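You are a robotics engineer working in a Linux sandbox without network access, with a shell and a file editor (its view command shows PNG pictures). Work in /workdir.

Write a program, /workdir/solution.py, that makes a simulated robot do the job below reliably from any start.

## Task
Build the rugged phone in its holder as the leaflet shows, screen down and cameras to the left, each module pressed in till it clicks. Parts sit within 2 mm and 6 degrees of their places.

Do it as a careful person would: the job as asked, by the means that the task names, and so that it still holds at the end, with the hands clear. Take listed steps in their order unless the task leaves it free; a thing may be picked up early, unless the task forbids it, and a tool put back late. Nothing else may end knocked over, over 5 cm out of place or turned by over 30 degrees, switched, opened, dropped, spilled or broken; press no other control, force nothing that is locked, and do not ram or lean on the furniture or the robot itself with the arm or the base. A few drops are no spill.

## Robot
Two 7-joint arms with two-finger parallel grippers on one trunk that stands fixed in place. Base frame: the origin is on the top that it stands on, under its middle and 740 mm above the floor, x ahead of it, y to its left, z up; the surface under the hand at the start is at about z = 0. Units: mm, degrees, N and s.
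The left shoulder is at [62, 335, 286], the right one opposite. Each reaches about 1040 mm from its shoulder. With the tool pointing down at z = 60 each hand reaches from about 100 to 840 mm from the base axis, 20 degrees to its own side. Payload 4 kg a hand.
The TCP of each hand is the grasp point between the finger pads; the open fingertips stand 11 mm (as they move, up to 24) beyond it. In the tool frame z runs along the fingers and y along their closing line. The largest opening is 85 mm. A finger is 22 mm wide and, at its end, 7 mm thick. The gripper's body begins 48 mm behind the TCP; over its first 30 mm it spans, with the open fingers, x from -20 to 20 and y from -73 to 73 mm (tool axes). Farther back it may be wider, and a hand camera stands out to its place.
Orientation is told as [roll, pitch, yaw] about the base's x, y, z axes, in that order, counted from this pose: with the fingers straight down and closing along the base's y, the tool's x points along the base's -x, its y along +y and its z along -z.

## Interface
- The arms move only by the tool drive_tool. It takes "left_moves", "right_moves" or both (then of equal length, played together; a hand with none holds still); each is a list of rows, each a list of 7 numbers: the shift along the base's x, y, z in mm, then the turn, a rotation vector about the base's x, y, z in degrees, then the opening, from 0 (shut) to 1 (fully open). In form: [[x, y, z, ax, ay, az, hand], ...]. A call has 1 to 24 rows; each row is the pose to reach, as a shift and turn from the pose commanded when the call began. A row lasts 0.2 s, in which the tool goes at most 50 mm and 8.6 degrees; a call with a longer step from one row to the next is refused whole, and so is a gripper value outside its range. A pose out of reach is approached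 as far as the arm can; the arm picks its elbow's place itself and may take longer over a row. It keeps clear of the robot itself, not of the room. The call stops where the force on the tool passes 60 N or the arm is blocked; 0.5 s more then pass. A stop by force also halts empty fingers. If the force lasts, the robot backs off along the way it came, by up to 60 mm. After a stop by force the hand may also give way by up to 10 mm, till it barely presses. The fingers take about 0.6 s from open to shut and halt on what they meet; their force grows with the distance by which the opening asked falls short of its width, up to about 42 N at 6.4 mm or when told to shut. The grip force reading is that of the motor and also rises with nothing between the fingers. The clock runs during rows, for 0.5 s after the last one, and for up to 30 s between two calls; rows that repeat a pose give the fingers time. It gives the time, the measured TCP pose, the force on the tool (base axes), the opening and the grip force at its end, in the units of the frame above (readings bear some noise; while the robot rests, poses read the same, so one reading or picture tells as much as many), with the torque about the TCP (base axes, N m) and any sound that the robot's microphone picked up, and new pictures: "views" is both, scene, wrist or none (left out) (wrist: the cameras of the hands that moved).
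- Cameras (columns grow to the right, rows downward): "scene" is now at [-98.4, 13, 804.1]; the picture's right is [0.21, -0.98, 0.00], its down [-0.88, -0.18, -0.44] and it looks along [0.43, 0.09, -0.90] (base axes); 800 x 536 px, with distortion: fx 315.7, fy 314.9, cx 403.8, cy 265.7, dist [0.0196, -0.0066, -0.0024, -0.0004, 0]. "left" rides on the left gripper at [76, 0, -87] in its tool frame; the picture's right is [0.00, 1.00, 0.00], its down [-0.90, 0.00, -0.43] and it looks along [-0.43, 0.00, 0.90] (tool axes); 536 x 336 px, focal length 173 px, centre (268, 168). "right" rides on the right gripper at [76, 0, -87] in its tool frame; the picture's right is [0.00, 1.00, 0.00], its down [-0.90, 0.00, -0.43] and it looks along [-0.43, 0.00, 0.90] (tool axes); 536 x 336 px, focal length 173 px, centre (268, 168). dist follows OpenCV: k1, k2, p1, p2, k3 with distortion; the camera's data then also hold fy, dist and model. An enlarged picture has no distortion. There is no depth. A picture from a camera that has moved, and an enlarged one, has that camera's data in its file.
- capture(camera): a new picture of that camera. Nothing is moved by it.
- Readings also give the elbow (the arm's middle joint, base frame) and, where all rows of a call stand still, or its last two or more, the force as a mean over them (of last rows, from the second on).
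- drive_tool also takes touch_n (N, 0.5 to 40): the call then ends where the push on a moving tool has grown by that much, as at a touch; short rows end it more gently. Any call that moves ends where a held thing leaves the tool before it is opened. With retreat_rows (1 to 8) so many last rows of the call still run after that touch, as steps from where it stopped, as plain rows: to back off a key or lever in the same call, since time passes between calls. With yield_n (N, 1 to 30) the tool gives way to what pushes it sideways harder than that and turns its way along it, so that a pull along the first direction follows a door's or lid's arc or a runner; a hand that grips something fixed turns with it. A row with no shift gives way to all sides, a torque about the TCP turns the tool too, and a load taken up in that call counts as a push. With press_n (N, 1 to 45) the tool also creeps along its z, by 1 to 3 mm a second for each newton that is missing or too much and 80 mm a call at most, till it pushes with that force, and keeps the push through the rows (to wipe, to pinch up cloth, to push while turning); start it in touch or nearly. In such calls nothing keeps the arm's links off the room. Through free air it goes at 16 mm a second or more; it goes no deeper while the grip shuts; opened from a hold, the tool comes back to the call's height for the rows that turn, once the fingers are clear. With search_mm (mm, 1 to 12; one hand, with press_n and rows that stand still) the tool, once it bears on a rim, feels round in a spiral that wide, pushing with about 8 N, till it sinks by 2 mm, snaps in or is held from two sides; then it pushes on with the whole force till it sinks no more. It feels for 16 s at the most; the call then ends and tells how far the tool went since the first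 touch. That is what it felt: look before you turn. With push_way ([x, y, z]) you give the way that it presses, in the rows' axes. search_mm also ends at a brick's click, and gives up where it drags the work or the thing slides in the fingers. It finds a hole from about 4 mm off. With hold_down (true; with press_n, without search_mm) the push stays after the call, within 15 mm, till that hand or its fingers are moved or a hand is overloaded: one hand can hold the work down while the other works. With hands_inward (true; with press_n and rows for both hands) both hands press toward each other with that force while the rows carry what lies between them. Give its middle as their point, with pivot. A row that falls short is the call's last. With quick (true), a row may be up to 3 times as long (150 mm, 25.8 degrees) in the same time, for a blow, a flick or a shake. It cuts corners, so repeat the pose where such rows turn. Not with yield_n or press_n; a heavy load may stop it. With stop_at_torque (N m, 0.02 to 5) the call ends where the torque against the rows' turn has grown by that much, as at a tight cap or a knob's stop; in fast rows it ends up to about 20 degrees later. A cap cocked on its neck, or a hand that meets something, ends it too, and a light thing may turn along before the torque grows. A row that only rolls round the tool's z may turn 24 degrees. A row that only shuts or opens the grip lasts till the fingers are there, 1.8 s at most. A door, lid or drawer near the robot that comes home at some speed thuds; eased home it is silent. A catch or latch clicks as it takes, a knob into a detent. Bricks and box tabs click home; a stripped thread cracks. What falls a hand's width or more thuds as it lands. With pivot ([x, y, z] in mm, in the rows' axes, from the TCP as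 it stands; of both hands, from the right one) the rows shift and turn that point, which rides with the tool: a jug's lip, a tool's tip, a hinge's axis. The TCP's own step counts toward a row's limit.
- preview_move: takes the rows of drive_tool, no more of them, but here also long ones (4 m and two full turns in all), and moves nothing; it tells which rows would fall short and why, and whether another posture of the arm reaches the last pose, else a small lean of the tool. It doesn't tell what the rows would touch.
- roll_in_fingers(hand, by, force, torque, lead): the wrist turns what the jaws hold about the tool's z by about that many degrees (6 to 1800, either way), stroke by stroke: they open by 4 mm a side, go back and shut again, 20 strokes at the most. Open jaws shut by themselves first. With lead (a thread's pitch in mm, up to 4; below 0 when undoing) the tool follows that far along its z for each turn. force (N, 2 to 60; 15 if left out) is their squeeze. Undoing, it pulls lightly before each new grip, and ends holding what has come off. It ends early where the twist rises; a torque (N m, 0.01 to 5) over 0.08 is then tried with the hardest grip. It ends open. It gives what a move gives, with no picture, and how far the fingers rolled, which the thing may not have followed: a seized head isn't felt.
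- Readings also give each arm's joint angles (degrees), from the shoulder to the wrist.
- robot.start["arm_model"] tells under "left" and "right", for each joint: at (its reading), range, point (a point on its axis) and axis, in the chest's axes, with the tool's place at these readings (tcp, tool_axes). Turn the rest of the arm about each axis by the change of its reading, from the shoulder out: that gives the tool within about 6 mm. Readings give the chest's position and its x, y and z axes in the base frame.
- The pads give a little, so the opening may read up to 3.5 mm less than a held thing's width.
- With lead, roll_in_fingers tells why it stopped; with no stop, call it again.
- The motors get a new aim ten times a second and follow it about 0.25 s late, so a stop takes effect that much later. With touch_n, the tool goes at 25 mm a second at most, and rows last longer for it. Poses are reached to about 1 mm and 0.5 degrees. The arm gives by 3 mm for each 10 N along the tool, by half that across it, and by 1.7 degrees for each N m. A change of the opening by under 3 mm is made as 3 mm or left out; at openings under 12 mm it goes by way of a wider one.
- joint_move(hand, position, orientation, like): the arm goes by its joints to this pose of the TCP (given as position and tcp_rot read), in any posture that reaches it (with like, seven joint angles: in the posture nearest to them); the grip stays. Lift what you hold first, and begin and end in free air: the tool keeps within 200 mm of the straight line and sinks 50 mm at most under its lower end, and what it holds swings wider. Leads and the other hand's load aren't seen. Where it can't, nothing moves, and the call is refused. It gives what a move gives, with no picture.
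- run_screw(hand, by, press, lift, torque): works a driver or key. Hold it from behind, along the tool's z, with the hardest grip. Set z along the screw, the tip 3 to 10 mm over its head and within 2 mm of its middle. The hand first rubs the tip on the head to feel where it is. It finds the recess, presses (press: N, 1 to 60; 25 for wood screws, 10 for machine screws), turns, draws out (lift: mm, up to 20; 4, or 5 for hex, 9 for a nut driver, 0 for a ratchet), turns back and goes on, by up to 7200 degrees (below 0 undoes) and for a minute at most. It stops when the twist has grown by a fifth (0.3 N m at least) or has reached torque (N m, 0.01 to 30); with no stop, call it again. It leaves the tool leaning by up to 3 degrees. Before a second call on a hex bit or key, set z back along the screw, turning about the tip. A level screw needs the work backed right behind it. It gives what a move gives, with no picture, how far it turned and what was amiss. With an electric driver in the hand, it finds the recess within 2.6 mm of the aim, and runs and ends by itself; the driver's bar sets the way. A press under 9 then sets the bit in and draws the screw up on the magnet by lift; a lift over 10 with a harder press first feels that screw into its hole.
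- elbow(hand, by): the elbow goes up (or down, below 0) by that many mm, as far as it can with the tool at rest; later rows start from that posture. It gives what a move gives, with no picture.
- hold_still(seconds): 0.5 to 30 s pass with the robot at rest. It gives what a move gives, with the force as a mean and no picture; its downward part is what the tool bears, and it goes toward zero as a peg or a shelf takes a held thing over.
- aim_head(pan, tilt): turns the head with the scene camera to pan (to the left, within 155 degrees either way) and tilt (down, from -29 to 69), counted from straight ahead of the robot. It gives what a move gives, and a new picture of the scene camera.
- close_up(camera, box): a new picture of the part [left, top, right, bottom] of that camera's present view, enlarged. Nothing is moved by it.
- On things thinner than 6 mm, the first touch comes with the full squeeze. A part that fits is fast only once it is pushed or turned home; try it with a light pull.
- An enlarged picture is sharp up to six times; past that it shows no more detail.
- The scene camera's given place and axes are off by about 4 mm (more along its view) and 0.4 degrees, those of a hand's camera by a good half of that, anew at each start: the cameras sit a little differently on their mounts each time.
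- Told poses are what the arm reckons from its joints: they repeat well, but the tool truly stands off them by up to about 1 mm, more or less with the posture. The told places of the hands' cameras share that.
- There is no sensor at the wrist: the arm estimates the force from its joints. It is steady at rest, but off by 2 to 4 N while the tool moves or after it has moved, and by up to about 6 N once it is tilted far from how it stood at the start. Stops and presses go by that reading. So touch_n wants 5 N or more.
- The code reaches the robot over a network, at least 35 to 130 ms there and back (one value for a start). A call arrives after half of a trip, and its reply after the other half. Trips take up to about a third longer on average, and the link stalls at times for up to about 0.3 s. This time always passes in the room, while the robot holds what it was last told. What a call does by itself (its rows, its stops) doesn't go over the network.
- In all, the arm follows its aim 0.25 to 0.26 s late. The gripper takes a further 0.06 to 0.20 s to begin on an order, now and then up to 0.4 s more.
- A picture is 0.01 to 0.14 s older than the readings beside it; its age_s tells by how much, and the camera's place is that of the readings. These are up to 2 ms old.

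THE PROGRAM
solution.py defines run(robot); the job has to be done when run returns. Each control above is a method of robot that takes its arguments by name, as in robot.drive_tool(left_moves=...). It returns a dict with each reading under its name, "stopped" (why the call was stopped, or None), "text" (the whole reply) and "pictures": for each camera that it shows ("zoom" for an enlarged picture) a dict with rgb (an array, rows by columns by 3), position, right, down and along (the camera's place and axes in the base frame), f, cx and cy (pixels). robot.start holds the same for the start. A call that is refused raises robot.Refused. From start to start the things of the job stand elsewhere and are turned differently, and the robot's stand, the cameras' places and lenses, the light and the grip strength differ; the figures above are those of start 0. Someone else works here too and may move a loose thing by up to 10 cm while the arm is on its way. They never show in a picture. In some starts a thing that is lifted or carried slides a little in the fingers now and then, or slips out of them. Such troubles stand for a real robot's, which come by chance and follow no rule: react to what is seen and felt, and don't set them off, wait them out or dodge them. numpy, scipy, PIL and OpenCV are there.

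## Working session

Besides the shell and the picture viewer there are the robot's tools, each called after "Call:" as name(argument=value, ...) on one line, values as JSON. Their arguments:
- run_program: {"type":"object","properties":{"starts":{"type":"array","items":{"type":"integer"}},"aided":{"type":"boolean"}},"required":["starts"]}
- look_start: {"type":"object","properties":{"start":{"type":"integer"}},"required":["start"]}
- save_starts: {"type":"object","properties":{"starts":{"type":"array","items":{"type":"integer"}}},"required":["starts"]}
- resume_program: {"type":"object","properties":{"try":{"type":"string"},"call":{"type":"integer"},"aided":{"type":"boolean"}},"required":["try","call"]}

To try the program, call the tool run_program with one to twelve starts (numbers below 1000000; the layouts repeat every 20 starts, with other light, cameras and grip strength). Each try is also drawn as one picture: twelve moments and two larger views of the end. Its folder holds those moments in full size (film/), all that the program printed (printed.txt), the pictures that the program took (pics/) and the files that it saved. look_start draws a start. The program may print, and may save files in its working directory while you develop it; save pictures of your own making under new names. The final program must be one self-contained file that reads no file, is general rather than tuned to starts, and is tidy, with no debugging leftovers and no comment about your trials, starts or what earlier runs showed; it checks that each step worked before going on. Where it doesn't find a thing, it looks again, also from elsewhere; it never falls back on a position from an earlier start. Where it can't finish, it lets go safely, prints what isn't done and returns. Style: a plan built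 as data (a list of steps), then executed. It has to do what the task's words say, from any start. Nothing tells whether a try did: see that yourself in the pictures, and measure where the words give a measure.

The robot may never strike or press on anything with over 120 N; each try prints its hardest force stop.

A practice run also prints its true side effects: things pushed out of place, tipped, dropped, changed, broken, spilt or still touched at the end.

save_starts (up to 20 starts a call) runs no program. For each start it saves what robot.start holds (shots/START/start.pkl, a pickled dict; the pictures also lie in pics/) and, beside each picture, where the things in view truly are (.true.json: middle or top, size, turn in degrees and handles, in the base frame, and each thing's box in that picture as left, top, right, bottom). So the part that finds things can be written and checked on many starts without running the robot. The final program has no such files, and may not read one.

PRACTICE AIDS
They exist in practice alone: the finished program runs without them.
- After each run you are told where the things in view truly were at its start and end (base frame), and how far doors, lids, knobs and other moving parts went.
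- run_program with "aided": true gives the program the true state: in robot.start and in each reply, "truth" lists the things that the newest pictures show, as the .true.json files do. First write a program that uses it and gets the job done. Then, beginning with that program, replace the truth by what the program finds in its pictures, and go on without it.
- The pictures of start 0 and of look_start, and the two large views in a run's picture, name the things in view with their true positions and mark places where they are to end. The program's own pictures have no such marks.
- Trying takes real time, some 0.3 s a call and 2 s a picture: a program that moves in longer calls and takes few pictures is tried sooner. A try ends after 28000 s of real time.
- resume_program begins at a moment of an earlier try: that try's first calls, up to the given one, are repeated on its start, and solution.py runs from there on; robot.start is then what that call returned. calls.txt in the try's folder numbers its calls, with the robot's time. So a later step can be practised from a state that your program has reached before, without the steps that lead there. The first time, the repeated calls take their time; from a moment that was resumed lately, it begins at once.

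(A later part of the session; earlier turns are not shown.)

```bash
cd /workdir; cat src/5_arm.py src/6_plan.py
```

```text
# ---------------------------------------------------------------- the arms

FULL_OPENING = 85.0
FINGERS_DOWN = np.diag([-1.0, 1.0, -1.0])
UPPER_ARM, FOREARM, WRIST_BEHIND_TCP = 420.8, 314.3, 309.5
WRIST_RANGE = (247.0, 722.0)
TWIST_SLACK = 25.0
TRAVEL_HEIGHT, PARKING_RADIUS = 125.0, 290.0
NEARLY_SHUT, SQUEEZE = 2.2, 1.6


def tool_pose(position, yaw, lean=(0, 0)):
    """The tool pointing down, turned by yaw and then leant about its own x and y."""
    return Pose(position, turn((0, 0, yaw)) @ FINGERS_DOWN @ turn((*lean, 0)))


def yaw_and_lean(pose):
    """The reverse of tool_pose."""
    down = np.array([0, 0, -1.0]) @ pose.R
    axis = np.cross(down, (0, 0, 1))
    lean = axis * np.degrees(np.arctan2(np.linalg.norm(axis), down[2])) / max(np.linalg.norm(axis), 1e-9)
    return Pose(R=pose.R @ turn(-lean) @ FINGERS_DOWN).yaw, lean[:2]


def up(pose, height):
    return pose.shifted((0, 0, height))


def at_height(pose, z):
    return Pose((*pose.p[:2], z), pose.R)


def beyond_reach(wrists):
    """How much too near or too far these places of a wrist are, counted from its shoulder."""
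    distances = np.linalg.norm(wrists, axis=-1)
    return np.abs(distances - np.clip(distances, *WRIST_RANGE))


def camera_pose(picture):
    axes = np.column_stack([picture["right"], picture["down"], picture["along"]])
    return Pose(picture["position"], Rotation.from_matrix(axes).as_matrix())


class Arm:
    """One arm with its gripper and its hand camera."""

    def __init__(self, robot, side):
        self.robot, self.side = robot, side
        self.reading = robot.start
        self.aim, self.opening_aim = self.pose, FULL_OPENING
        self.parked = None
        model = robot.start["arm_model"][side]
        self.shoulder = np.array([*model["point"][0][:2], model["point"][1][2]]) + robot.start["chest position"]
        self.swing_sign, self.roll_sign = np.sign(model["axis"][0][2]), np.sign(model["axis"][6][2])
        self.wide_picture = robot.start["pictures"][side]
        self.mount = self.pose.inverse() @ camera_pose(self.wide_picture)
        self.told_mounts = {}
        self.clicked = False

    @property
    def pose(self):
        angles = self.reading[self.side + "_tcp_rot"]
        return Pose(self.reading[self.side + "_position"],
                    Rotation.from_euler("xyz", angles, degrees=True).as_matrix() @ FINGERS_DOWN)

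    @property
    def opening(self):
        return self.reading[self.side + "_opening"]

    @property
    def push(self):
        return self.reading[self.side + "_wrist_force"][2]

    def holds(self, width):
        return self.opening - self.opening_aim > 0.6 and -2.5 < self.opening - width < 2

    # ---- reach

    def wrist(self, pose):
        return pose.apply((0, 0, -WRIST_BEHIND_TCP)) - self.shoulder

    def within_reach(self, pose):
        """The pose, leant about the fingertips by no more than it takes to be reached."""
        x, y, _ = self.wrist(pose)
        axis = np.array([-y, x, 0]) / np.hypot(x, y) * np.sign(np.mean(WRIST_RANGE) - np.hypot(x, y))
        tips, leans = pose.apply((0, 0, tip_reach(10))), np.outer(np.arange(0, 30, 0.5), axis)
        wrists = tips - self.shoulder + turn(leans) @ (self.wrist(pose) + self.shoulder - tips)
        return pose.turned_about(tips, leans[beyond_reach(wrists).argmin()])

    def polar(self, pose):
        """A pose as the wrist's radius and bearing from the shoulder, height, twist and lean.

        The last joint runs from end to end as the twist goes from 0 to 360.
        """
        x, y, _ = self.wrist(pose)
        bearing = np.degrees(np.arctan2(y, x))
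        yaw, lean = yaw_and_lean(pose)
        return np.r_[np.hypot(x, y), bearing, pose.p[2], (yaw - bearing) % 360, lean]

    def from_polar(self, radius, bearing, height, twist, *lean):
        R = tool_pose((0, 0, 0), twist + bearing, lean).R
        position = self.shoulder + turn((0, 0, bearing))[:, 0] * radius + WRIST_BEHIND_TCP * R[:, 2]
        return Pose((*position[:2], height), R)

    def upright_posture(self, pose):
        """The joint angles that reach a pose with the elbow straight above the line to the wrist."""
        radius, bearing, _, twist = self.polar(pose)[:4]
        wrist = self.wrist(pose)
        bend = np.arccos(np.clip((wrist @ wrist - UPPER_ARM ** 2 - FOREARM ** 2) / (2 * UPPER_ARM * FOREARM), -1, 1))
        lift = np.arctan2(radius, wrist[2]) - np.arctan2(FOREARM * np.sin(bend), UPPER_ARM + FOREARM * np.cos(bend))
        lift, bend = np.degrees([lift, bend])
        return [self.swing_sign * bearing, lift, 0, bend, 0, 180 - lift - bend, self.roll_sign * (twist - 180)]

    def path_to(self, target, stride, least=1):
        """Poses along an arc round the shoulder, which stays in reach where both of its ends are."""
        start, end = self.polar(self.aim), self.polar(target)
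        by_joint = 180 + self.roll_sign * self.reading[self.side + "_joint angles"][6]
        start[3] = by_joint + wrap(start[3] - by_joint)
        short_way = start[3] + wrap(end[3] - start[3])
        if -TWIST_SLACK < short_way < 360 + TWIST_SLACK or abs(short_way - start[3]) < 10:
            end[3] = short_way
        change = end - start
        length = max(np.linalg.norm(target.p - self.aim.p), np.radians(abs(change[1])) * max(start[0], end[0]))
        angle = abs(change[1] + change[3]) + np.linalg.norm(change[4:])
        count = max(int(max(length / stride, angle / 7.5)) + 1, least)
        return [self.from_polar(*(start + change * k / count)) for k in range(1, count + 1)]

    # ---- motion

    def drive(self, poses, opening=None, **options):
        """Plays poses as rows; the aim is what the robot was last told."""
        self.opening_aim = self.opening_aim if opening is None else float(np.clip(opening, 0, FULL_OPENING))
        rows = [[*map(float, pose.p - self.aim.p), *map(float, turn_vector(pose.R @ self.aim.R.T)),
                 self.opening_aim / FULL_OPENING] for pose in poses]
        self.reading = self.robot.drive_tool(**{self.side + "_moves": rows}, **options)
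        self.aim = poses[-1]
        heard = str(self.reading.get("heard") or "")
        if "snap" in heard or "pop" in heard:
            self.clicked = heard.rfind("snap") > heard.rfind("pop")
        if self.reading["stopped"] or "out of reach" in self.reading["text"]:
            self.aim = self.pose
            raise Trouble(f"the {self.side} arm did not finish a move: {self.reading['stopped'] or 'out of reach'}")

    def follow(self, poses, opening=None, **options):
        self.parked = None
        poses = [*poses, poses[-1]]
        for first in range(0, len(poses), 20):
            self.drive(poses[first:first + 20], opening, **options)

    def go(self, target, opening=None, stride=30.0, **options):
        self.follow(self.path_to(target, stride), opening, **options)

    def settle(self, target):
        """Eases onto a pose with small bobs that free the joints, and makes up for what it misses by."""
        aim = self.aim
        for _ in range(4):
            self.drive([up(aim, height) for height in (2, 0, 1.2, 0, 0.6, 0, 0)])
            miss = target.p - self.pose.p
            if np.linalg.norm(miss[:2]) < 0.35 and abs(miss[2]) < 0.45:
                break
            aim = aim.shifted(np.clip(0.7 * miss, -0.6, 0.6))

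    def rest_on_ground(self, depth):
        """Sinks by at most this much, and ends barely pressing on what it meets."""
        self.drive([up(self.aim, -depth)] * 4)
        self.drive([at_height(self.aim, self.pose.p[2] - 0.4)] * 2)

    def set_opening(self, opening):
        self.drive([self.aim] * 4, opening)

    def travel(self, target):
        """Takes the empty hand to a pose high over the table, into the upright posture."""
        if self.aim.p[2] < TRAVEL_HEIGHT - 5:
            self.go(self.within_reach(at_height(self.aim, TRAVEL_HEIGHT)))
        angles = Rotation.from_matrix(target.R @ FINGERS_DOWN).as_euler("xyz", degrees=True)
        self.parked = None
        try:
            self.reading = self.robot.joint_move(hand=self.side, position=target.p.tolist(), orientation=angles.tolist(),
                                                 like=[float(angle) for angle in self.upright_posture(target)])
        except self.robot.Refused:
            self.go(target)
            return
        self.aim = target
        if self.reading["stopped"]:
            self.aim = self.pose
            raise Trouble(f"the {self.side} arm did not finish a move: {self.reading['stopped']}")

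    def park(self, radius=PARKING_RADIUS):
        """Up and out of the other arm's way, with the camera looking down on the table."""
        if self.parked != radius:
            self.travel(self.from_polar(radius, -5 * np.sign(self.shoulder[1]), 510, 180, 0, 0))
            self.parked = radius

    # ---- the hand camera

    def finger_blinds(self):
        """Boxes round the fingers and the palm, in the tool frame."""
        gap, tip = self.opening / 2, tip_reach(self.opening)
        boxes = [((0, 0, -75), (21, 75, 28))]
        for side in SIGNS:
            boxes += [((0, side * (gap + 3.5), tip - 20), (11.3, 3.8, 20.3)),
                      ((0, side * (gap + 12), tip - 42), (14, 10, 30)),
                      ((0, side * (0.85 * gap + 22), -35), (20, 0.15 * gap + 20, 22))]
        return [(Pose(middle), np.array(half)) for middle, half in boxes]

    def look(self, points):
        """An enlarged picture that holds these points."""
        wide = View(self.wide_picture, self.pose @ self.mount)
        pixels = np.clip(wide.project(np.asarray(points, float)), 0, wide.size)
        low, high = pixels.min(0), pixels.max(0)
        size = wide.size * np.clip(np.max((high - low) / wide.size), 1 / 6, 1)
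        corner = np.clip((low + high - size) / 2, 0, wide.size - size)
        picture = self.robot.close_up(camera=self.side, box=np.r_[corner, corner + size].tolist())["pictures"]["zoom"]
        self.told_mounts[self.reading["time_s"]] = self.pose.inverse() @ camera_pose(picture)
        tool = camera_pose(picture) @ mean_pose(self.told_mounts.values()).inverse()
        return View(picture, tool @ self.mount, tool, [(tool @ pose, half) for pose, half in self.finger_blinds()])

    def scan(self, centre, reach, tile):
        """Pictures that between them cover a rectangle of the table, none much larger than the tile."""
        counts = np.ceil(2 * np.asarray(reach) / tile).astype(int)
        half = reach / counts
        corners = np.array([(i, j) for i in SIGNS for j in SIGNS]) * (half + 10)
        return [self.look(np.c_[centre - reach + half * (2 * np.array(cell) + 1) + corners, np.full(4, 15.0)])
                for cell in np.ndindex(*counts)]

    def calibrate(self):
        """Finds out how the camera sits on the hand, by looking at the fingers."""
        views, openings = [], []
        for opening in (13, 43, FULL_OPENING):
            self.set_opening(opening)
            view = self.look(self.pose.apply(pad_edges(self.opening)[0] * (1.6, 1.15, 1.15)))
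            view.camera = self.mount
            views.append(view)
            openings.append(self.opening)
        mount, support = calibrate_mount(views, openings)
        if support < 0.6:
            raise Trouble(f"the {self.side} camera does not show its fingers")
        self.mount = mount


# ---------------------------------------------------------------- the plan

@dataclass(frozen=True)
class Hold:
    """A way to grip a part."""
    closing: str            # the axis of the part along which the fingers close
    width: float            # its width there
    top: float              # its height there
    at: tuple = (0, 0)      # where the middle of the fingers is
    bite: float = 3.9       # how far down its sides the fingertips go

    def tool(self, flip, pitch=0):
        """The tool in the frame of the part. Pitched, with the camera up, it grips with its pads' lower corners."""
        slope = np.tan(np.radians(abs(pitch)))
        to_corner = min(PAD_HALF_WIDTH, 0.4 * self.bite / (slope + 1e-9))
        middle = tool_pose((*self.at, self.top - self.bite + 0.5 * to_corner * slope),
                           flip + (90 if self.closing == "u" else 0), (0, pitch))
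        return middle @ Pose((np.sign(pitch) * (PAD_HALF_WIDTH - to_corner), 0, -tip_reach(self.width)))


@dataclass(frozen=True, eq=False)
class Lie:
    """A way in which a part can lie, and how it is gripped then. On its side, its top faces -u."""
    model: Model
    holds: tuple
    flips: tuple = (0, 180)
    pitch: float = 0.0      # the pitch of the hand that suits best
    own: Pose = None        # the frame of a tumbled part in that of the model

    @property
    def tumbled(self):
        return self.own is not None

    @property
    def may_face_away(self):
        """Whether its outline leaves open which way its top faces."""
        return self.flips == (0,) and self.model.symmetry == 180


def tumbled_lies(upright):
    """The ways in which a small part can come to rest on its back or its side."""
    sides = [turn((0, -90, 0)) @ turn((0, 0, yaw)) for yaw in range(0, upright.symmetry, 90)]
    for R in [turn((180, 0, 0)), *sides]:
        model, own = upright.tumbled(R)
        length, width = 2 * model.half
        bulk = max(model.faces, key=lambda face: face.half.prod() * face.depth)
        across = Hold("v", width, model.top, (bulk.u * (length < 30), 0), model.top)
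        along = Hold("u", length, model.top, (0, bulk.v), model.top)
        if R[2, 2] < -0.5 and min(length, width) < 30:
            yield Lie(model, (across,) * int(length < 30) + (along,) * int(width < 30), pitch=-30, own=own)
        elif R[2, 2] > -0.5 and model.top < 4.8 * min(length, width):
            yield Lie(model, (across,), flips=(0,), pitch=-18, own=own)


@dataclass(frozen=True)
class Step:
    """One part to be fitted."""
    part: str
    title: str
    seat: tuple             # where its foot belongs, in the frame of the phone
    holds: tuple            # the ways to grip it, the usual one first
    press: tuple            # where the shut fingertips press its top, clear of its neighbours
    clicks: bool = True

    @property
    def model(self):
        return MODELS[self.part]

    @cached_property
    def lies(self):
        """The ways in which the part can lie, upright first."""
        return Lie(self.model, self.holds), *tumbled_lies(self.model)

    @property
    def touch(self):
        """The shut fingertips on the point that is pressed."""
        return Hold(self.holds[0].closing, 0, self.press[2], self.press[:2], bite=0)


def either_way(length, width, top, at=(0, 0)):
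    return Hold("u", length, top, at), Hold("v", width, top)


PLAN = [
    Step("frame", "screen frame", (0, 0, 0), (Hold("v", 64, 4, bite=7),), (10, 0, 4), clicks=False),
    Step("antenna", "antenna block", (-67.5, 17.5, 4), either_way(8, 11, 5), (0, 0, 5)),
    Step("earpiece", "earpiece", (-67.5, 0, 4), either_way(8, 14, 5), (0, -3, 5)),
    Step("motor", "coin motor", (-67.5, -18, 4), either_way(9, 9, 4.1), (0, -4.5, 4.2)),
    Step("board", "main board", (-35.5, 0, 4), (Hold("v", 52, 2.1, (9, 0)), Hold("u", 47.5, 3.4, (0, -14))), (4, 1, 6)),
    Step("speaker", "loudspeaker", (58.5, -13, 4), either_way(21, 22, 5.2), (0, 0, 6)),
    Step("charge", "charge board", (58.5, 13, 4), either_way(21, 22, 2.1), (3, 0, 5.5)),
    Step("card", "card module", (-31.5, -17, 6), either_way(14, 12, 4.1, (0, -2)), (0, -3.5, 4)),
    Step("shield", "copper shield", (-31.5, 17, 6), either_way(14, 12, 4.1, (0, 3.5)), (0, 4.5, 4)),
    Step("small", "small camera", (-51, 16, 6), either_way(9, 9, 5.1), (0, 0, 6.2)),
    Step("medium", "medium camera", (-51, 0, 6), either_way(11, 11, 5.6), (0, -3, 6.7)),
    Step("large", "large camera", (-51, -17, 6), either_way(13, 13, 6.1), (0, -3, 7.2)),
    Step("cell", "cell", (18, 0, 4), either_way(52, 48, 5.7)[::-1], (0, 0, 6.2)),
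    Step("ribbon", "bridge ribbon", (18.25, 12, 6), (Hold("v", 9, 7.7),), (0, 0, 7.7)),
    Step("link", "power link", (-10.5, -14, 6), (Hold("v", 10, 7, (-6, 0)),), (-5, 0, 7.1)),
    Step("coil", "charging coil", (24, -10, 10), either_way(26, 22, 2.5, (0, -2)), (0, 0, 3)),
    Step("cover", "back cover", (0, 0, 4), (Hold("v", 64, 12, bite=6),), (0, 0, 12)),
    Step("grip", "finger grip", (28, 0, 16), either_way(50, 18, 4.1)[::-1], (0, 0, 4)),
    Step("reader", "fingerprint reader", (-24, 0, 16), either_way(12, 12, 4.1)[::-1], (0, 0, 4)),
    Step("window", "camera window", (-51, 0, 16), either_way(18, 50, 4.1), (0, 0, 4.2)),
]
```

```bash
cd /workdir; sed -n 1,340p src/7_job.py
```

```text
# ---------------------------------------------------------------- the table

TABLE_CENTRE, TABLE_REACH = np.array([300.0, 90.0]), np.array([300.0, 600.0])
WIDE_TILE, FINE_TILE = (600, 800), (150, 250)
SURVEY_ROUNDS = ((20, 0.5), (0, 0.75), (0, 0.55), (0, 0.3))     # least size, least score
HOVER, STEP_BACK, LAID_BACK = 18.0, 45.0, 62.0
PITCHES = (0, -4, 4, -8, 8, -13, 13, -18, 18, -24, 24, -30, 30)
CARRY_CLEARANCE, CARRY_MARGIN, CARRY_STRIDE, CARRY_CLIMB = 9.0, 8.0, 12.0, 8.0
GOOD_SUPPORT = 0.6
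HAND_UNDERSIDE = np.array([(x, y, z) for x, back in ((-21, range(-48, -80, -6)), (-45, range(-80, -200, -6)))
                           for y in range(-54, 55, 6) for z in back])


class Missing(Trouble):
    """A part is not where it was thought to be."""


def stepped_back(pose):
    """The tool drawn back so that its camera is nearly over what was under the fingers."""
    offset = pose.R @ (76, 0, -111) * (1, 1, 0)
    return pose.shifted(-offset * max(0.4, 1 - 31 / np.linalg.norm(offset)))


def best_lie(lies, expected, pose, views):
    """Which way up a part lies, its pose and its support. A plain outline has to fit far better than the top."""
    fits = {expected: fit_anyhow(expected.model, pose, views, 20)}
    if expected.tumbled or fits[expected][1] < 0.8:
        found = {lie: candidates(lie.model, views[:1], pose.p, 7, 1)[0] for lie in lies}
        likeliest = sorted(lies[1:], key=lambda lie: -found[lie][0])[:2]
        for lie in [lies[0], *likeliest]:
            if lie is not expected:
                fits[lie] = fit_anyhow(lie.model, found[lie][1], views, 20)
        merit = {lie: support + (0.5 * (found[lie][0] - 1) if lie.tumbled else 0.2 * (support > GOOD_SUPPORT))
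                 for lie, (_, support) in fits.items()}
        expected = max(merit, key=merit.get)
    return expected, *fits[expected]


@dataclass(frozen=True)
class Grasp:
    """A hand on a loose part."""
    arm: Arm
    hold: Hold
    flip: float
    pitch: float
    tool: Pose = None       # in the frame of the part
    opening: float = 0.0    # on the way down

    @property
    def way(self):
        return self.arm, self.hold, self.flip

    @property
    def usual(self):
        return self.hold.tool(self.flip, self.pitch)

    @property
    def pinch(self):
        """The middle of the grip at the fingertips, in the tool frame."""
        return self.usual.inverse().apply((*self.hold.at, self.hold.top - self.hold.bite))


class Table:
    """What is known of the things on the table, and how to get at them."""

    def __init__(self, arms):
        self.arms = arms
        self.columns = np.array([arm.shoulder[:2] for arm in arms] + [(0, 0)])
        self.mats, self.stands, self.places = [], {}, {}
        self.phone, self.built = Pose(), []

    @property
    def things(self):
        """Everything that is known to stand on the table, as poses with faces."""
        return [*[(pose, [face]) for pose, face in self.mats],
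                *[(pose, stand_faces(name)) for name, pose in self.stands.items()],
                (self.phone, self.built),
                *[(pose, FACES[name]) for name, pose in self.places.items()]]

    def seat_of(self, step):
        return self.phone @ Pose(step.seat)

    def relief(self, centre, reach=130.0, step=0.25):
        return Relief(self.things, centre, reach, step)

    def like_phone(self, model, pose):
        """Of the poses in which a part looks the same, the one that is turned most like the phone."""
        return pose @ Pose.level(0, 0, 0, wrap(pose.yaw - self.phone.yaw, model.symmetry) + self.phone.yaw - pose.yaw)

    # ---- finding things

    def nearest_arms(self, point):
        return sorted(self.arms, key=lambda arm: np.linalg.norm(arm.shoulder[:2] - point[:2]))

    def is_taken(self, point):
        """Whether a loose thing is known to lie there."""
        return any(np.all(np.abs(pose.inverse().apply(point)[:2]) < MODELS[name].half)
                   for name, pose in self.places.items())

    def is_clear_of_leaflets(self, point):
        u, v, _ = self.phone.inverse().apply(point)
        return v < 130 - 0.15 * abs(u)

    def hits(self, models, areas, foot):
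        """The places that look like these models, the likeliest first. An area is pictures, centre and reach."""
        found = [(score, key, pose) for key, model in models.items() for views, centre, reach in areas
                 for score, pose in candidates(model, views, np.r_[centre, foot], reach, 6, self.things)]
        return sorted([hit for hit in found if hit[0] > 0.3], key=lambda hit: -hit[0])

    def note(self, names, areas, foot):
        """Notes where these things lie: first the large and the plain ones, then the rest in the places left."""
        for least_size, least_score in SURVEY_ROUNDS:
            models = {name: MODELS[name] for name in names if name not in self.places and MODELS[name].size > least_size}
            for score, name, pose in self.hits(models, areas, foot):
                if score > least_score and name not in self.places and not self.is_taken(pose.p):
                    self.places[name] = pose

    def halves(self, tile, radius=PARKING_RADIUS):
        """Each half of the table, as its arm sees it from high up."""
        for arm in self.arms:
            arm.park(radius)
        reach = TABLE_REACH * (1, 0.62)
        centres = [TABLE_CENTRE + (0, np.sign(arm.shoulder[1])) * (TABLE_REACH - reach) for arm in self.arms]
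        return [(arm.scan(centre, reach, tile), centre, reach) for arm, centre in zip(self.arms, centres)]

    def find_holder(self):
        for tile, radius in ((WIDE_TILE, PARKING_RADIUS), (FINE_TILE, PARKING_RADIUS + 90)):
            for _, _, holder in self.hits({"holder": MODELS["holder"]}, self.halves(tile, radius), 0):
                self.phone = Pose.level(*holder.p[:2], BED_HEIGHT, wrap(holder.yaw + 90, 180) - 90)
                self.built = moved(FACES["holder"], (0, 0, -BED_HEIGHT))
                return
        raise Trouble("the holder is not to be seen")

    def survey(self, steps, radius=PARKING_RADIUS):
        """Finds the mats, and the parts for these steps, afresh."""
        names, halves = [step.part for step in steps], self.halves(WIDE_TILE, radius)
        stands, self.mats, self.stands, self.places = self.stands, [], {}, {}
        self.note([name for name in names if name == "frame"], halves, STAND_HEIGHT)
        self.note([name for name in names if name == "cover"], halves, 0)
        self.mats = blue_mats([view for views, *_ in halves for view in views], TABLE_CENTRE, TABLE_REACH)
        boxes = [(pose.p[:2], np.abs(pose.R[:2, :2]) @ face.half) for pose, face in self.mats]
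        areas = [(self.nearest_arms(centre)[0].scan(centre, reach, FINE_TILE), centre, reach) for centre, reach in boxes]
        self.note([name for name in names if name not in ("frame", "cover")], areas, STAND_HEIGHT)
        self.stands = {**self.places, **stands}

    def bring(self, arm, pose, opening):
        """Takes an empty hand to a pose, with the other arm out of the way."""
        for other in self.arms:
            if other is not arm:
                other.park()
        if np.linalg.norm(arm.aim.p - pose.p) > 1.5 * STEP_BACK or (arm.aim.R.T @ pose.R)[0, 0] < 0.9:
            arm.travel(arm.within_reach(at_height(pose, max(pose.p[2], TRAVEL_HEIGHT))))
        arm.go(arm.within_reach(pose), opening)
        arm.set_opening(opening)

    def look_down_on(self, point, height, reach, choice):
        """Pictures of what is round a point, from the easiest of many vantages or from a later choice."""
        vantages = [(arm, stepped_back(tool_pose((*point[:2], height), yaw)))
                    for arm in self.arms for yaw in range(0, 360, 30)]
        arm, vantage = sorted(vantages, key=lambda option: self.awkwardness(*option))[choice]
        self.bring(arm, vantage, FULL_OPENING)
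        return [(arm.scan(point[:2], np.full(2, reach), reach), point[:2], np.full(2, reach))]

    def likeliest(self, step, areas, foot, least_score):
        """The three likeliest places of a part in these areas, each with the way it seems to lie."""
        found = []
        for score, lie, pose in self.hits({lie: lie.model for lie in step.lies}, areas, foot):
            if score > least_score and all(np.linalg.norm(pose.p - other.p) > 9 for _, other in found):
                found.append((lie, pose))
        return [(lie, pose) for lie, pose in found if self.is_clear_of_leaflets(pose.p) or pose.p[2] > 1][:3]

    def sightings(self, step, near):
        """Where a part may be: close to where it last was, further round, anywhere, and so again from elsewhere."""
        for choice, radius, least_score in ((0, PARKING_RADIUS, 0.45), (4, PARKING_RADIUS + 90, 0.33)):
            for height, reach in ((170, 65.0), (300, 120.0)) if near is not None else ():
                ground = np.median(self.relief(near, 40.0, 2.0).map)
                yield from self.likeliest(step, self.look_down_on(near, height, reach, choice), ground, least_score)
            self.survey(PLAN[PLAN.index(step):], radius)
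            if step.part in self.places:
                yield step.lies[0], self.places.pop(step.part)
            yield from self.likeliest(step, self.halves(FINE_TILE, radius), 0, least_score)

    # ---- choosing a hand

    def awkwardness(self, arm, pose):
        """How much a pose leans, strains the wrist, or nears the robot's columns, the table and the leaflet."""
        reached = arm.within_reach(pose)
        lean = np.linalg.norm(turn_vector(reached.R.T @ pose.R))
        radius, _, _, twist = arm.polar(reached)[:4]
        hand = reached.apply([(95, 0, -87), *[(30 * i, 65 * j, -60) for i in SIGNS for j in SIGNS]])
        body = reached.apply([(0, 0, -100), (0, 0, -WRIST_BEHIND_TCP)])
        links = np.linspace(arm.shoulder, arm.shoulder + arm.wrist(reached), 12)
        to_mast = np.linalg.norm(links[:, :2], axis=1).min()
        behind = self.phone.inverse().apply(hand)[:, 1].max()
        return (5 * lean + abs(radius - 430) / 50 + abs(twist - 180) / 60 + max(0, abs(twist - 180) - 135)
                + 3 * max(0, 70 - self.to_columns(hand).min()) + 3 * max(0, 122 - self.to_columns(body).min())
                + 3 * max(0, 150 - self.to_other_arm(arm, body).min()) + 3 * max(0, 100 - to_mast)
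                + 2 * max(0, 42 - hand[:, 2].min()) + max(0, behind - 130))

    def to_columns(self, points):
        return np.linalg.norm(points[..., None, :2] - self.columns, axis=-1).min(-1)

    def to_other_arm(self, arm, points):
        other, = (other for other in self.arms if other is not arm)
        return np.linalg.norm(points[..., :2] - other.shoulder[:2], axis=-1)

    def vantage(self, arm, tool):
        """Where to look from on the way to a pose: with the camera over the spot, or else from one side."""
        back, aside = stepped_back(tool), [tool.shifted(side * STEP_BACK * tool.R[:, 1]) for side in SIGNS]
        return min([back, *aside], key=lambda pose: self.awkwardness(arm, pose) + 25 * (pose is not back))

    def best_grasp(self, step, lie, part, failed, favourite=None):
        """The grasp that gets the fingertips well down the part's sides, in an easy posture at both ends."""
        goal = at_height(part, 2 * BED_HEIGHT) if lie.tumbled else self.seat_of(step)
        round_part, round_goal = self.relief(part.p), self.relief(goal.p)

        def strain(grasp):
            ends = [pose @ grasp.usual for pose in (part, goal)]
            return (sum(self.awkwardness(grasp.arm, end)
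                        + min(10, 0.5 * self.awkwardness(grasp.arm, stepped_back(up(end, HOVER)))) for end in ends)
                    + 1.2 * abs(grasp.pitch - lie.pitch) + 20 * (grasp.hold is not lie.holds[0])
                    - 10 * (grasp.way == favourite)
                    + sum(10 * (grasp.hold is other.hold) + 20 * (grasp.way == other.way) for other in failed))

        grasps = [Grasp(*choice) for choice in product(self.arms, lie.holds, lie.flips, PITCHES)]
        best, least = None, np.inf
        for base, grasp in sorted(zip(map(strain, grasps), grasps), key=lambda option: option[0]):
            hold, usual = grasp.hold, grasp.arm.within_reach(part @ grasp.usual)
            along = np.cross(usual.R[:, 1], -part.R[:, 2])
            for gap in (10, 6, 3.5) if base < least else ():
                soles = finger_soles(hold.width, hold.width + gap)
                for offset in (0, -3, 3, -6, 6, -9, 9, -12, 12) if abs(grasp.pitch) < 10 else (0, -2, 2):
                    tool = usual.shifted(offset * along)
                    rise = max(0, -round_part.clearance(tool.apply(soles)))
                    tool = part.inverse() @ up(tool, rise)
                    fall = max(1.1, -round_goal.clearance((goal @ tool).apply(soles)))
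                    lack = max(0, 3.5 - (hold.bite - rise))
                    cost = base + 25 * lack + 3 * rise + 2 * fall + 0.08 * offset ** 2 + 50 / gap
                    if cost < least:
                        best, least = replace(grasp, tool=tool, opening=hold.width + gap), cost
        return best

    # ---- carrying

    def way_over_flat_ground(self, arm, model, start, end):
        """A way for a held part that keeps clear of edges and other things, so that a slip does little harm."""
        relief = self.relief((start + end) / 2, np.abs(end - start).max() / 2 + 100, 4.0)
        wrists = relief.points - start + arm.wrist(arm.aim)
        behind = self.phone.inverse().apply(relief.points)[..., 1]
        costs = (1 + 0.4 * np.minimum(relief.within(min(model.radius, 30) + 6, cv2.MORPH_GRADIENT), 10)
                 + 0.08 * (relief.within(28, cv2.MORPH_DILATE) - relief.map) + 0.3 * beyond_reach(wrists)
                 + np.maximum(0, 130 - self.to_columns(relief.points)) + 0.2 * np.maximum(0, behind - 45)
                 + np.maximum(0, 165 - self.to_other_arm(arm, wrists + arm.shoulder)))
        return relief.cheapest_way(costs, start, end)

    def low_path(self, arm, model, held, place):
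        """The tool's poses that lift a held part and take it over a place, never higher than it has to be."""
        start = arm.aim @ held
        way = self.way_over_flat_ground(arm, model, start.p, place.p)
        count = int(np.linalg.norm(np.diff(way, axis=0), axis=1).sum() / CARRY_STRIDE) + 1
        turns = arm.path_to(place @ held.inverse(), np.inf, count)
        poses = [arm.aim] + [arm.within_reach(Pose((*point, place.p[2] + CARRY_CLEARANCE), pose.R @ held.R) @ held.inverse())
                             for pose, point in zip(turns, spaced_evenly(way, len(turns)))]
        relief = self.relief((start.p + place.p) / 2, np.abs(place.p - start.p).max() / 2 + 200, 1.0)
        relief.map = relief.within(CARRY_MARGIN, cv2.MORPH_DILATE)
        load = np.vstack([held.apply(model.footprint()), finger_soles(arm.opening, arm.opening)])
        heights = np.array([pose.p[2] + CARRY_CLEARANCE - relief.clearance(pose.apply(load)) for pose in poses])
        heights[0] = max(heights[0], arm.aim.p[2] + CARRY_CLEARANCE)
        rows = np.arange(len(poses))
        heights = np.max(heights - CARRY_CLIMB * np.abs(rows - rows[:, None]), axis=1)
        poses = [at_height(pose, height) for pose, height in zip(poses, heights)]
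        return arm.path_to(poses[0], CARRY_CLIMB) + poses

    def free_spots(self, arm, model, near):
        """Flat places with room for a part and the fingers, the best first, and what each costs."""
        relief = self.relief(near, 260.0, 4.0)
        points, in_phone = relief.points, self.phone.inverse().apply(relief.points)
        wrists = points + (0, 0, WRIST_BEHIND_TCP + 25) - arm.shoulder
        too_far = (np.abs(np.linalg.norm(wrists, axis=2) - 470) - 150, 190 - self.to_columns(points),
                   in_phone[..., 1] - 20, np.abs(in_phone[..., 0]) - 500)
        costs = (np.linalg.norm(points - near, axis=2) + 200 * relief.within(model.radius + 30, cv2.MORPH_GRADIENT)
                 + 5 * np.maximum(0, too_far).sum(0))[::4, ::4].ravel()
        return [(points[::4, ::4].reshape(-1, 3)[index], costs[index]) for index in costs.argsort()]

    def laid_back_pose(self, arm, model, near):
        """The hand laid far back, with its fingertips on free ground and nothing in the way behind them."""
        relief, options = self.relief(near, 460.0, 2.0), []
        for (spot, cost), swing in product(self.free_spots(arm, model, near)[:150], range(-60, 61, 30)):
            yaw = np.degrees(np.arctan2(*(spot - arm.shoulder)[1::-1])) + 180 + swing
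            pose = tool_pose(spot, yaw, (0, LAID_BACK)) @ Pose((PAD_HALF_WIDTH, 0, -tip_reach(arm.opening)))
            options.append((0.05 * cost + self.awkwardness(arm, pose)
                            + 10 * max(0, 4 - relief.clearance(pose.apply(HAND_UNDERSIDE))), pose))
        return min(options, key=lambda option: option[0])[1]

    # ---- close looks

    def inspect(self, step, lie, grasp, guess):
        """How and where a loose part lies, from two close looks, and the second of them. The hand ends over it."""
        arm, model, tool = grasp.arm, lie.model, grasp.usual
        guess = Pose.level(*guess.p, guess.yaw)
        around = self.relief(guess.p).under(guess.apply(grid(np.arange(-70, 71, 3), 2))).max()
        height = max(guess.p[2] + max(0, grasp.hold.bite - 7), around - 10) + HOVER
        self.bring(arm, self.vantage(arm, at_height(guess, height + 8) @ tool), grasp.hold.width + 10)
        views = [arm.look(step.model.corners(guess, 14))]
        fine = max(0.35, model.size / 70)
        turns = np.linspace(-10, 10, 5) * min(1, 30 / model.radius) if model.symmetry > 1 else np.zeros(1)
        score, pose = search(model, views, guess.p, 14, guess.yaw + turns, fine)[0]
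        self.log("first", step, arm, views, pose, score, model=model)
        if score < 0.35:
            raise Missing("it is not where it was seen")
        arm.go(arm.within_reach(at_height(pose, height) @ tool))
        views.append(arm.look(step.model.corners(pose, 14)))
        lie, pose, support = best_lie(step.lies, lie, pose, views)
        self.log("second", step, arm, views, pose, support, step.lies.index(lie), model=lie.model)
        if support < GOOD_SUPPORT:
            raise Missing("what lies there is something else")
        return lie, self.grounded(step, lie, pose, views[1]), views[1]

    def grounded(self, step, lie, pose, view):
        """A measured pose, made exact where the part lies flat on something known."""
        model, stand = lie.model, self.stands.get(step.part)
        if not lie.tumbled and stand is not None and np.linalg.norm((stand.p - pose.p)[:2]) < 6 and pose.tilt < 5:
            if abs(pose.p[2] - stand.p[2]) < 4:
                self.stands[step.part] = levelled(pose, (0, 0, model.level), view, stand.p[2])
                return self.stands[step.part]
            del self.stands[step.part]
        relief = self.relief(pose.p)
        if relief.clearance(pose.apply(model.footprint(0.3))) < -2.8:
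            raise Missing("what lies there is part of something else")
        if np.radians(pose.tilt) * model.radius > 0.8:
            return pose
        heights = relief.under(pose.apply(model.footprint()))
        foot = heights[np.abs(heights - pose.p[2]).argmin()]
        return levelled(pose, (0, 0, model.level), view, foot if abs(foot - pose.p[2]) < 2 else pose.p[2])

    def sight_phone(self, step, grasp):
        """Measures the phone with two looks, in the posture in which the part will be set down."""
        arm, phone = grasp.arm, Model(self.built)
        tool = up(self.seat_of(step), HOVER) @ grasp.usual
        outline = self.phone.apply([(80 * i, 35 * j, z) for i in SIGNS for j in SIGNS for z in (0, 14)])
```

```bash
cd /workdir; sed -n 341,700p src/7_job.py; cat src/9_debug.py
```

```text
        self.bring(arm, self.vantage(arm, tool), FULL_OPENING)
        views = [arm.look(outline)]
        arm.go(arm.within_reach(tool))
        views.append(arm.look(outline))
        pose = self.phone
        if step is PLAN[0]:
            found = search(MODELS["holder"], views[:1], up(pose, -BED_HEIGHT).p, 12, pose.yaw + np.linspace(-4, 4, 9), 1)
            pose = up(found[0][1], BED_HEIGHT)
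        pose, _ = fit_level(phone, pose, views[0], 3, (1, 1, 0.6, 0.3, 0.3, 1))
        pose, support = fit_height(phone, pose, views, 2, (1, 1, 1, 0.3, 0.3, 1))
        self.log("phone", step, arm, views, pose, support, model=phone)
        if support < GOOD_SUPPORT:
            raise Trouble("the phone does not look as it should")
        self.phone = levelled(pose, step.seat, views[0], BED_HEIGHT)

    def log(self, *args, **more):
        pass


# ---------------------------------------------------------------- fitting a part

ATTEMPTS = 12
RELEASE_HEIGHT, PROUD = 1.5, 1.0
ON_SEAT, ASKEW, NEAR_SEAT = 1.3, 3.5, 5.0
PRESS_DEPTHS = (3, 6, 9, 12, 15, 18, 21, 24, 27)
PRESS_LIMIT = 47.0


class Fitting:
    """The work on one step of the plan."""

    def __init__(self, table, step):
        self.table, self.step = table, step
        self.lie, self.guess = step.lies[0], table.places.pop(step.part, None)
        self.last_seen = self.guess and self.guess.p
        self.sightings = None
        self.grasp = self.sighted = self.held = None
        self.failed, self.nudges = [], 0

    @property
    def arm(self):
        return self.grasp.arm

    @property
    def model(self):
        return self.lie.model

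    @property
    def seat(self):
        return self.table.seat_of(self.step)

    def carry_out(self):
        for _ in range(ATTEMPTS):
            try:
                part = self.find()
                if not self.lie.tumbled:
                    return self.fit(part)
                self.guess = None
                self.turn_over(part)
            except Missing:
                raise
            except Trouble as trouble:
                print(f"{self.step.title}: {trouble}")
                self.free_hand()
        raise Trouble("it could not be fitted")

    def find(self):
        """The pose of the part, wherever it has got to."""
        while True:
            if self.guess is None:
                self.sightings = self.sightings or self.table.sightings(self.step, self.last_seen)
                self.lie, self.guess = next(self.sightings, (None, None))
                if self.guess is None:
                    raise Missing("it is not to be seen")
            try:
                with self.blaming_the_grasp():
                    return self.locate()
            except Missing as trouble:
                print(f"{self.step.title}: {trouble}")
                self.guess = None

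    def fit(self, part):
        if self.model.gap(part, self.seat) > NEAR_SEAT or part.tilt > 15 or self.nudges >= 2:
            self.nudges = 0
            with self.blaming_the_grasp():
                self.pick(part)
                self.place()
            part = self.look_at_seat()
        while self.model.gap(part, self.seat) > ON_SEAT or abs(wrap(part.yaw - self.seat.yaw)) > ASKEW:
            if self.nudges >= 2:
                raise Trouble("it lies beside its seat")
            self.nudge(part)
            part = self.look_at_seat()
        self.press()
        self.table.built += moved(self.model.faces, self.step.seat)

    def turn_over(self, part):
        """Gives a tumbled part a quarter turn on free ground, by laying the hand back with it."""
        arm = self.arm
        with self.blaming_the_grasp():
            self.pick(part)
            laid_back = self.table.laid_back_pose(arm, self.model, part.p)
            self.carry_over(tool_pose(laid_back.p, yaw_and_lean(laid_back)[0]) @ self.held)
            load = np.vstack([self.model.corners(self.held), finger_soles(arm.opening, arm.opening + 5)])
            release = up(laid_back, RELEASE_HEIGHT - self.table.relief(laid_back.p).clearance(laid_back.apply(load)))
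            arm.go(arm.within_reach(up(release, 14)))
            arm.go(arm.within_reach(release), touch_n=12)
        self.table.log("turned", self.step, arm, extra=(arm.pose @ self.held @ self.lie.own, self.grasp.pitch, arm.pose))
        self.let_go(arm.pose @ self.held)
        self.guess = None

    @contextmanager
    def blaming_the_grasp(self):
        """Makes another grasp likelier next time, unless the part was missing or has only slipped."""
        try:
            yield
        except Trouble as trouble:
            if not isinstance(trouble, Missing) and (self.held is None or self.arm.holds(self.grasp.hold.width)):
                self.failed.append(self.grasp)
            raise

    def locate(self):
        """Chooses a grasp, and measures the phone and the part with the hand turned that way."""
        table, step = self.table, self.step
        part, sure_of_top = table.like_phone(self.model, self.guess), False
        self.grasp = table.best_grasp(step, self.lie, part, self.failed, self.sighted)
        for _ in range(5):
            way, expected = self.grasp.way, self.lie
            if way != self.sighted and not expected.tumbled:
                table.sight_phone(step, self.grasp)
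                self.sighted = way
            self.lie, part, view = table.inspect(step, expected, self.grasp, part)
            if self.lie is not expected:
                part = table.like_phone(self.model, part)
            elif expected.may_face_away and not sure_of_top:
                sure_of_top = True
                top = fit_level(step.model, part @ expected.own, view, 0.9, (1, 1, 1, 3, 3, 3))[1]
                table.log("top", step, self.arm, [view], part @ expected.own, top)
                if top < 0.65:
                    part, way = part @ Pose.level(0, 0, 0, 180), None
            self.guess, self.last_seen = part, part.p
            self.grasp = table.best_grasp(step, self.lie, part, self.failed, way)
            if self.grasp.way == way:
                return part
        raise Trouble("there is no clear way to take it")

    # ---- from where it lies to its seat

    def pick(self, part):
        """Grips the part. The fingers close the last bit gently, or they may ride up over a thin one."""
        arm, hold, opening = self.arm, self.grasp.hold, self.grasp.opening
        tool = part @ self.grasp.tool
        room = self.table.relief(part.p).clearance(tool.apply(finger_soles(hold.width, opening)))
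        tool = up(tool, max(0, 1.3 - room))
        above = tool.shifted(part.R[:, 2] * (self.model.top + 5))
        arm.go(arm.within_reach(at_height(above, max(above.p[2], arm.aim.p[2]))), opening)
        arm.go(arm.within_reach(above))
        arm.go(tool, touch_n=12)
        arm.settle(tool)
        if np.linalg.norm(arm.pose.p - tool.p) > 2:
            raise Trouble("the hand does not get down to it")
        if opening > hold.width + NEARLY_SHUT + 3:
            arm.set_opening(hold.width + NEARLY_SHUT)
        if room < 1.3:
            arm.rest_on_ground(3.2)
        arm.set_opening(hold.width - SQUEEZE)
        self.table.log("gripped", self.step, arm, extra=(part.inverse() @ arm.pose, hold.closing, self.grasp.pitch, opening))
        if not arm.holds(hold.width):
            raise Trouble("the fingers missed it")
        held = arm.pose.inverse() @ part
        roll = np.degrees(np.arcsin(held.R[1, 2]))
        self.held, self.sightings = Pose(held.p, turn((-roll, 0, 0)) @ held.R), None

    def carry_over(self, place):
        self.arm.follow(self.table.low_path(self.arm, self.model, self.held, place))

    def look_in_hand(self):
        """Measures the part between the fingers. Returns how far it has moved there."""
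        arm, before = self.arm, self.held
        if not arm.holds(self.grasp.hold.width):
            raise Trouble("it slipped out of the fingers")
        view = arm.look(self.model.corners(arm.pose @ before, 10))
        held, support = fit_in_hand(self.model, before, view, self.grasp.pinch)
        self.table.log("in hand", self.step, arm, [view], view.tool @ held, support, before.inverse() @ held)
        if support < GOOD_SUPPORT - 0.1:
            raise Trouble("it cannot be made out between the fingers")
        self.held = held
        return np.linalg.norm(self.model.corners(held) - self.model.corners(before), axis=1).mean()

    def over(self, place, height):
        """The tool's pose for holding the part over a place."""
        return self.arm.within_reach(up(place, height) @ self.held.inverse())

    def lowest_over(self, place):
        """The lowest pose over a place at which the fingers can open."""
        width = self.grasp.hold.width
        soles = self.over(place, 0).apply(finger_soles(width, width + 5))
        return self.over(place, max(RELEASE_HEIGHT, 0.4 - self.table.relief(place.p).clearance(soles)))

    def place(self):
        """Takes the part over its seat, sees how it sits in the fingers, and lets go just above the seat."""
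        arm = self.arm
        self.carry_over(self.seat)
        self.look_in_hand()
        for _ in range(4):
            release = self.lowest_over(self.seat)
            arm.go(at_height(release, max(arm.aim.p[2], release.p[2] + 5)), stride=10)
            arm.go(up(release, 5), stride=8)
            arm.go(release, stride=2.5)
            arm.settle(release)
            self.table.log("down", self.step, arm, extra=(release.inverse() @ arm.pose, release.p[2] - self.over(self.seat, 0).p[2]))
            if self.look_in_hand() < 0.7:
                break
            arm.go(up(arm.aim, 6))
        self.let_go(self.seat)

    def let_go(self, place):
        self.arm.set_opening(self.grasp.hold.width + 5)
        self.held, self.guess, self.last_seen = None, place, place.p
        self.arm.go(self.arm.within_reach(up(self.arm.aim, HOVER - 2)), stride=8)

    def set_down(self, place):
        """Brings the held part down on a place, and tells whether that worked."""
        try:
            if np.linalg.norm(((self.arm.pose @ self.held).p - place.p)[:2]) > CARRY_STRIDE:
                self.carry_over(place)
            self.arm.go(self.lowest_over(place), touch_n=10)
            return True
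        except Trouble as trouble:
            print(f"{self.step.title}: {trouble}")
            return False

    def free_hand(self):
        """After a trouble, sets down what is still held and lifts the hand clear."""
        if self.grasp is None:
            return
        arm = self.arm
        if self.held is not None:
            part = arm.pose @ self.held
            below = np.r_[part.p[:2], self.table.relief(part.p).under(part.apply(self.model.footprint())).max()]
            for spot in (self.table.free_spots(arm, self.model, part.p)[0][0], below):
                if arm.holds(self.grasp.hold.width) and self.set_down(Pose.level(*spot, part.yaw)):
                    break
            if arm.holds(self.grasp.hold.width):
                return self.let_go(arm.pose @ self.held)
        if self.held is not None:
            self.held, self.guess, self.last_seen = None, None, (arm.pose @ self.held).p
        if arm.opening_aim > 0:
            arm.set_opening(max(arm.opening, self.grasp.hold.width + 3.5))
        arm.go(arm.within_reach(at_height(arm.aim, max(arm.aim.p[2], 85))), stride=10)

    # ---- on the seat

    def look_at_seat(self):
        """The pose of the part on its seat, or on the rim round it."""
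        model, middle = self.model, (0, 0, self.model.level)
        view = self.arm.look(model.corners(self.seat, 6))
        resting = up(self.seat, PROUD if self.step.clicks else 0)
        pose, support = fit_level(model, resting, view, 4.5, (1, 1, 0.4, 2, 2, 3))
        pose = slid_to_height(pose, middle, view, resting.p[2] + model.level)
        self.table.log("seated", self.step, self.arm, [view], pose, support, self.seat.inverse() @ pose)
        if support < GOOD_SUPPORT or model.gap(pose, self.seat) > NEAR_SEAT:
            raise Trouble("it has not landed on its seat")
        return pose

    def touching(self, part):
        """The tool with its shut fingertips on the point that is pressed."""
        poses = [Pose.level(*part.p, part.yaw) @ self.step.touch.tool(flip) for flip in (0, 180)]
        return self.arm.within_reach(min(poses, key=lambda pose: self.table.awkwardness(self.arm, pose)
                                         - 10 * pose.R[:, 0] @ self.arm.aim.R[:, 0]))

    def nudge(self, part):
        """Drags the part from the rim onto its seat with a light touch."""
        arm, start = self.arm, self.touching(part)
        end = at_height(self.seat, part.p[2]) @ Pose.level(*part.p, part.yaw).inverse() @ start
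        self.nudges += 1
        arm.go(arm.within_reach(up(start, 12)), 0)
        arm.go(up(start, -2.5), stride=4)
        arm.go(up(end, -2.5), stride=0.8)
        arm.go(arm.within_reach(up(end, 12)), stride=5)
        arm.go(arm.within_reach(up(end, HOVER)), 30)

    def press(self):
        """Presses the part with the shut fingertips, harder and harder, till it clicks."""
        arm, touch = self.arm, self.touching(self.seat)
        arm.go(arm.within_reach(up(touch, 12)), 0)
        arm.go(up(touch, 3))
        rest, last = arm.push, not self.step.clicks
        for depth in PRESS_DEPTHS[0 if self.step.clicks else 1:]:
            arm.drive([up(touch, -depth)] * 2)
            self.table.log("press", self.step, arm, extra=(touch.inverse() @ arm.pose, arm.push - rest))
            if last or arm.push - rest > PRESS_LIMIT:
                break
            last = arm.clicked
        arm.go(arm.within_reach(up(touch, 12)), stride=5)
        if self.step.clicks and not arm.clicked:
            self.nudges += 1
            raise Trouble("it did not click")


def run(robot):
    arms, to_do = [Arm(robot, side) for side in ("left", "right")], list(PLAN)
    table = Table(arms)
    try:
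        for arm in arms:
            arm.park()
            arm.calibrate()
        table.find_holder()
        table.survey(PLAN)
        while to_do:
            for arm in arms:
                arm.clicked = False
            Fitting(table, to_do[0]).carry_out()
            to_do.pop(0)
    except Trouble as trouble:
        print(f"Stopped at the {to_do[0].title}: {trouble}. Not fitted:", ", ".join(step.title for step in to_do))
    for arm in arms:
        arm.park()


# ---- DEBUG
import pickle, time as _time, traceback as _tb
np.set_printoptions(precision=2, suppress=True, linewidth=200)
_F=open('log.txt','w'); _T0=_time.time(); _PRESS=[]; _CALLS=[0]
def _p(*a):
    if _PRESS: _F.write('\n'); _PRESS.clear()
    _F.write(' '.join(map(str,a))+'\n'); _F.flush()
_print=print
def print(*a): _p('PRINT',*a)
def _pack(v): return dict(png=cv2.imencode('.png',v.rgb)[1],f=v.f,cx=v.centre[0],cy=v.centre[1],p=v.camera.p,R=v.camera.R,blinds=[(b.p,b.R,h) for b,h in v.blinds])
def _s(x):
    if isinstance(x,Pose):
        r=turn_vector(x.R); return '[%.2f %.2f %.2f | %.1f %.1f %.1f]'%(*x.p,*r) if np.linalg.norm(r)<90 else '[%.2f %.2f %.2f | t%.1f]'%(*x.p,180-x.tilt)
    if isinstance(x,tuple): return ' '.join(map(_s,x))
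    if isinstance(x,float): return '%.2f'%x
    return str(x)
def _log(self,tag,step,arm,views=(),pose=None,support=None,extra=None,model=None):
    r=arm.reading
    if tag=='press':
        _F.write(('%s press [%.1f %.1f] '%(step.part,*extra[0].p[:2]) if _PRESS[-1:]!=[step.part] else '')+'%.1f:%.0f%s '%(extra[0].p[2],extra[1],r.get('heard') or '')); _PRESS.append(step.part); return
    _p(f"{r['time_s']:.0f}",step.part,tag,arm.side[0],
       '' if pose is None else '(%.1f %.1f %.2f y%.1f t%.1f) s=%.2f'%(*pose.p,pose.yaw,pose.tilt,support),'' if extra is None else _s(extra),
       '' if views else 'w%.1f g%.0f F%s'%(arm.opening,r[arm.side+'_finger_force'],np.round(r[arm.side+'_wrist_force']).astype(int)))
    if views:
        with open('views.pkl','ab') as f:
            pickle.dump(dict(t=r['time_s'],tag=tag,part=step.part,side=arm.side,views=[_pack(v) for v in views],p=pose.p,R=pose.R,support=support,tool=(views[-1].tool.p,views[-1].tool.R),opening=arm.opening,faces=[tuple(vars(x).values()) for x in (model or step.model).faces],edges=(model or step.model).edges),f)
Table.log=_log
_survey=Table.survey
def _survey2(self,*a):
    _survey(self,*a)
    _p('survey',round(_time.time()-_T0),'phone',_s(self.phone),len(self.mats),len(self.places),{n:(*np.round(p.p[:2]).astype(int).tolist(),round(p.yaw)) for n,p in self.places.items()})
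Table.survey=_survey2
_hits=Table.hits
def _hits2(self,models,areas,foot):
    if not models: return []
    out=_hits(self,models,areas,foot); K=list(models); lost=isinstance(K[0],Lie)
    if areas is not _LAST[0]:
        with open('scans.pkl','ab') as f: pickle.dump(dict(t=self.arms[0].reading['time_s'],foot=foot,areas=[([_pack(v) for v in V],c,r) for V,c,r in areas]),f)
        _LAST[0]=areas; _LAST[1]+=1
    if lost: _p('HITS',_LAST[1]-1,[(K.index(n),*np.round(p.p[:2]).astype(int).tolist(),round(p.yaw),round(c,2)) for c,n,p in out[:4]])
    return out
_LAST=[None,0]
Table.hits=_hits2
_P=lambda x:(x.p,x.R)
_init=Fitting.__init__
def _init2(self,table,step):
    pickle.dump(dict(call=_CALLS[0],phone=_P(table.phone),places={n:_P(x) for n,x in table.places.items()},stands={n:_P(x) for n,x in table.stands.items()},
        mats=[(_P(p),tuple(vars(f).values())) for p,f in table.mats],start={k:v for k,v in table.arms[0].robot.start.items()},
        arms=[dict(aim=_P(a.aim),mount=_P(a.mount),opening_aim=a.opening_aim,told={k:_P(v) for k,v in a.told_mounts.items()},parked=a.parked,reading={k:v for k,v in a.reading.items() if k!='pictures'}) for a in table.arms]),open(f'state_{step.part}.pkl','wb'))
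    _p('==',step.part,'call',_CALLS[0],'real',round(_time.time()-_T0))
    _init(self,table,step)
Fitting.__init__=_init2
RESUME=None; VERBOSE=(); ONLY=None
_run=run
def run(robot):
    state=None
    if RESUME:
        state=pickle.load(open(RESUME[0],'rb')); _CALLS[0]=state['call']
        k=[s.part for s in PLAN].index(RESUME[1]); done=[s.part for s in PLAN[:k]]
        def restore(self,*a):
            Arm.park=_park; Table.survey=_survey2; self.built=moved(FACES["holder"],(0,0,-BED_HEIGHT))
            self.phone=Pose(*state['phone']); self.places={n:Pose(*x) for n,x in state['places'].items()}; self.stands={n:Pose(*x) for n,x in state['stands'].items()}
            self.mats=[(Pose(*p),Face(*f)) for p,f in state['mats']]
            for a,d in zip(self.arms,state['arms']):
                a.aim=Pose(*d['aim']); a.mount=Pose(*d['mount']); a.opening_aim=d['opening_aim']; a.told_mounts={k:Pose(*v) for k,v in d['told'].items()}; a.parked=PARKING_RADIUS if d['parked'] else None; a.reading=d['reading']
            for s in PLAN[:k]: self.built+=moved(s.model.faces,s.seat)
        Table.survey=restore; _park=Arm.park; Table.find_holder=Arm.park=Arm.calibrate=lambda self:None
        _co=Fitting.carry_out
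        Fitting.__init__=lambda self,table,step: setattr(self,'step',step) if step.part in done else _init2(self,table,step)
        Fitting.carry_out=lambda self: None if self.step.part in done else _co(self)
    class Spy:
        start=state['start'] if state else robot.start
        def __getattr__(self,k):
            v=getattr(robot,k)
            if k=='Refused' or not callable(v): return v
            def call(**a):
                _CALLS[0]+=1
                try: r=v(**a)
                except robot.Refused as e:
                    _p('REFUSED',k,str(e)[:200]); raise
                names=[f.name for f in _tb.extract_stack()]
                if k=='preview_move': return r
                if k=='drive_tool' and set(VERBOSE)&set(names):
                    h='left' if 'left_moves' in a else 'right'; _p('   V',_CALLS[0],names[-4:-2],np.round(a[h+'_moves'][-1],2)[[0,1,2,6]],np.array(r[h+'_position']),'w',r[h+'_opening'],'g',r[h+'_finger_force'],'F',r[h+'_wrist_force'])
                if r.get('stopped') or 'reach' in r['text'] or 'short' in r['text']: _p('STOPPED',r.get('time_s'),k,names[-6:-1],str(r['stopped'])[:70] if r['stopped'] else r['text'].split('\n')[-1][:200],[np.round(r[h+'_position']) for h in('left','right') if r[h+'_position'][2]<300])
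                if r.get('heard') and (r['heard']!='snap' or 'press' not in names): _p('HEARD',r['heard'],'call',_CALLS[0],names[-5:-1])
                return r
            return call
    if ONLY:
        _i3=Fitting.__init__; names=[s.part for s in PLAN]
        def _i4(self,table,step):
            if names.index(step.part)>names.index(ONLY): raise Trouble('enough')
            _i3(self,table,step)
        Fitting.__init__=_i4
    _run(Spy()); _p('END real',round(_time.time()-_T0))
```

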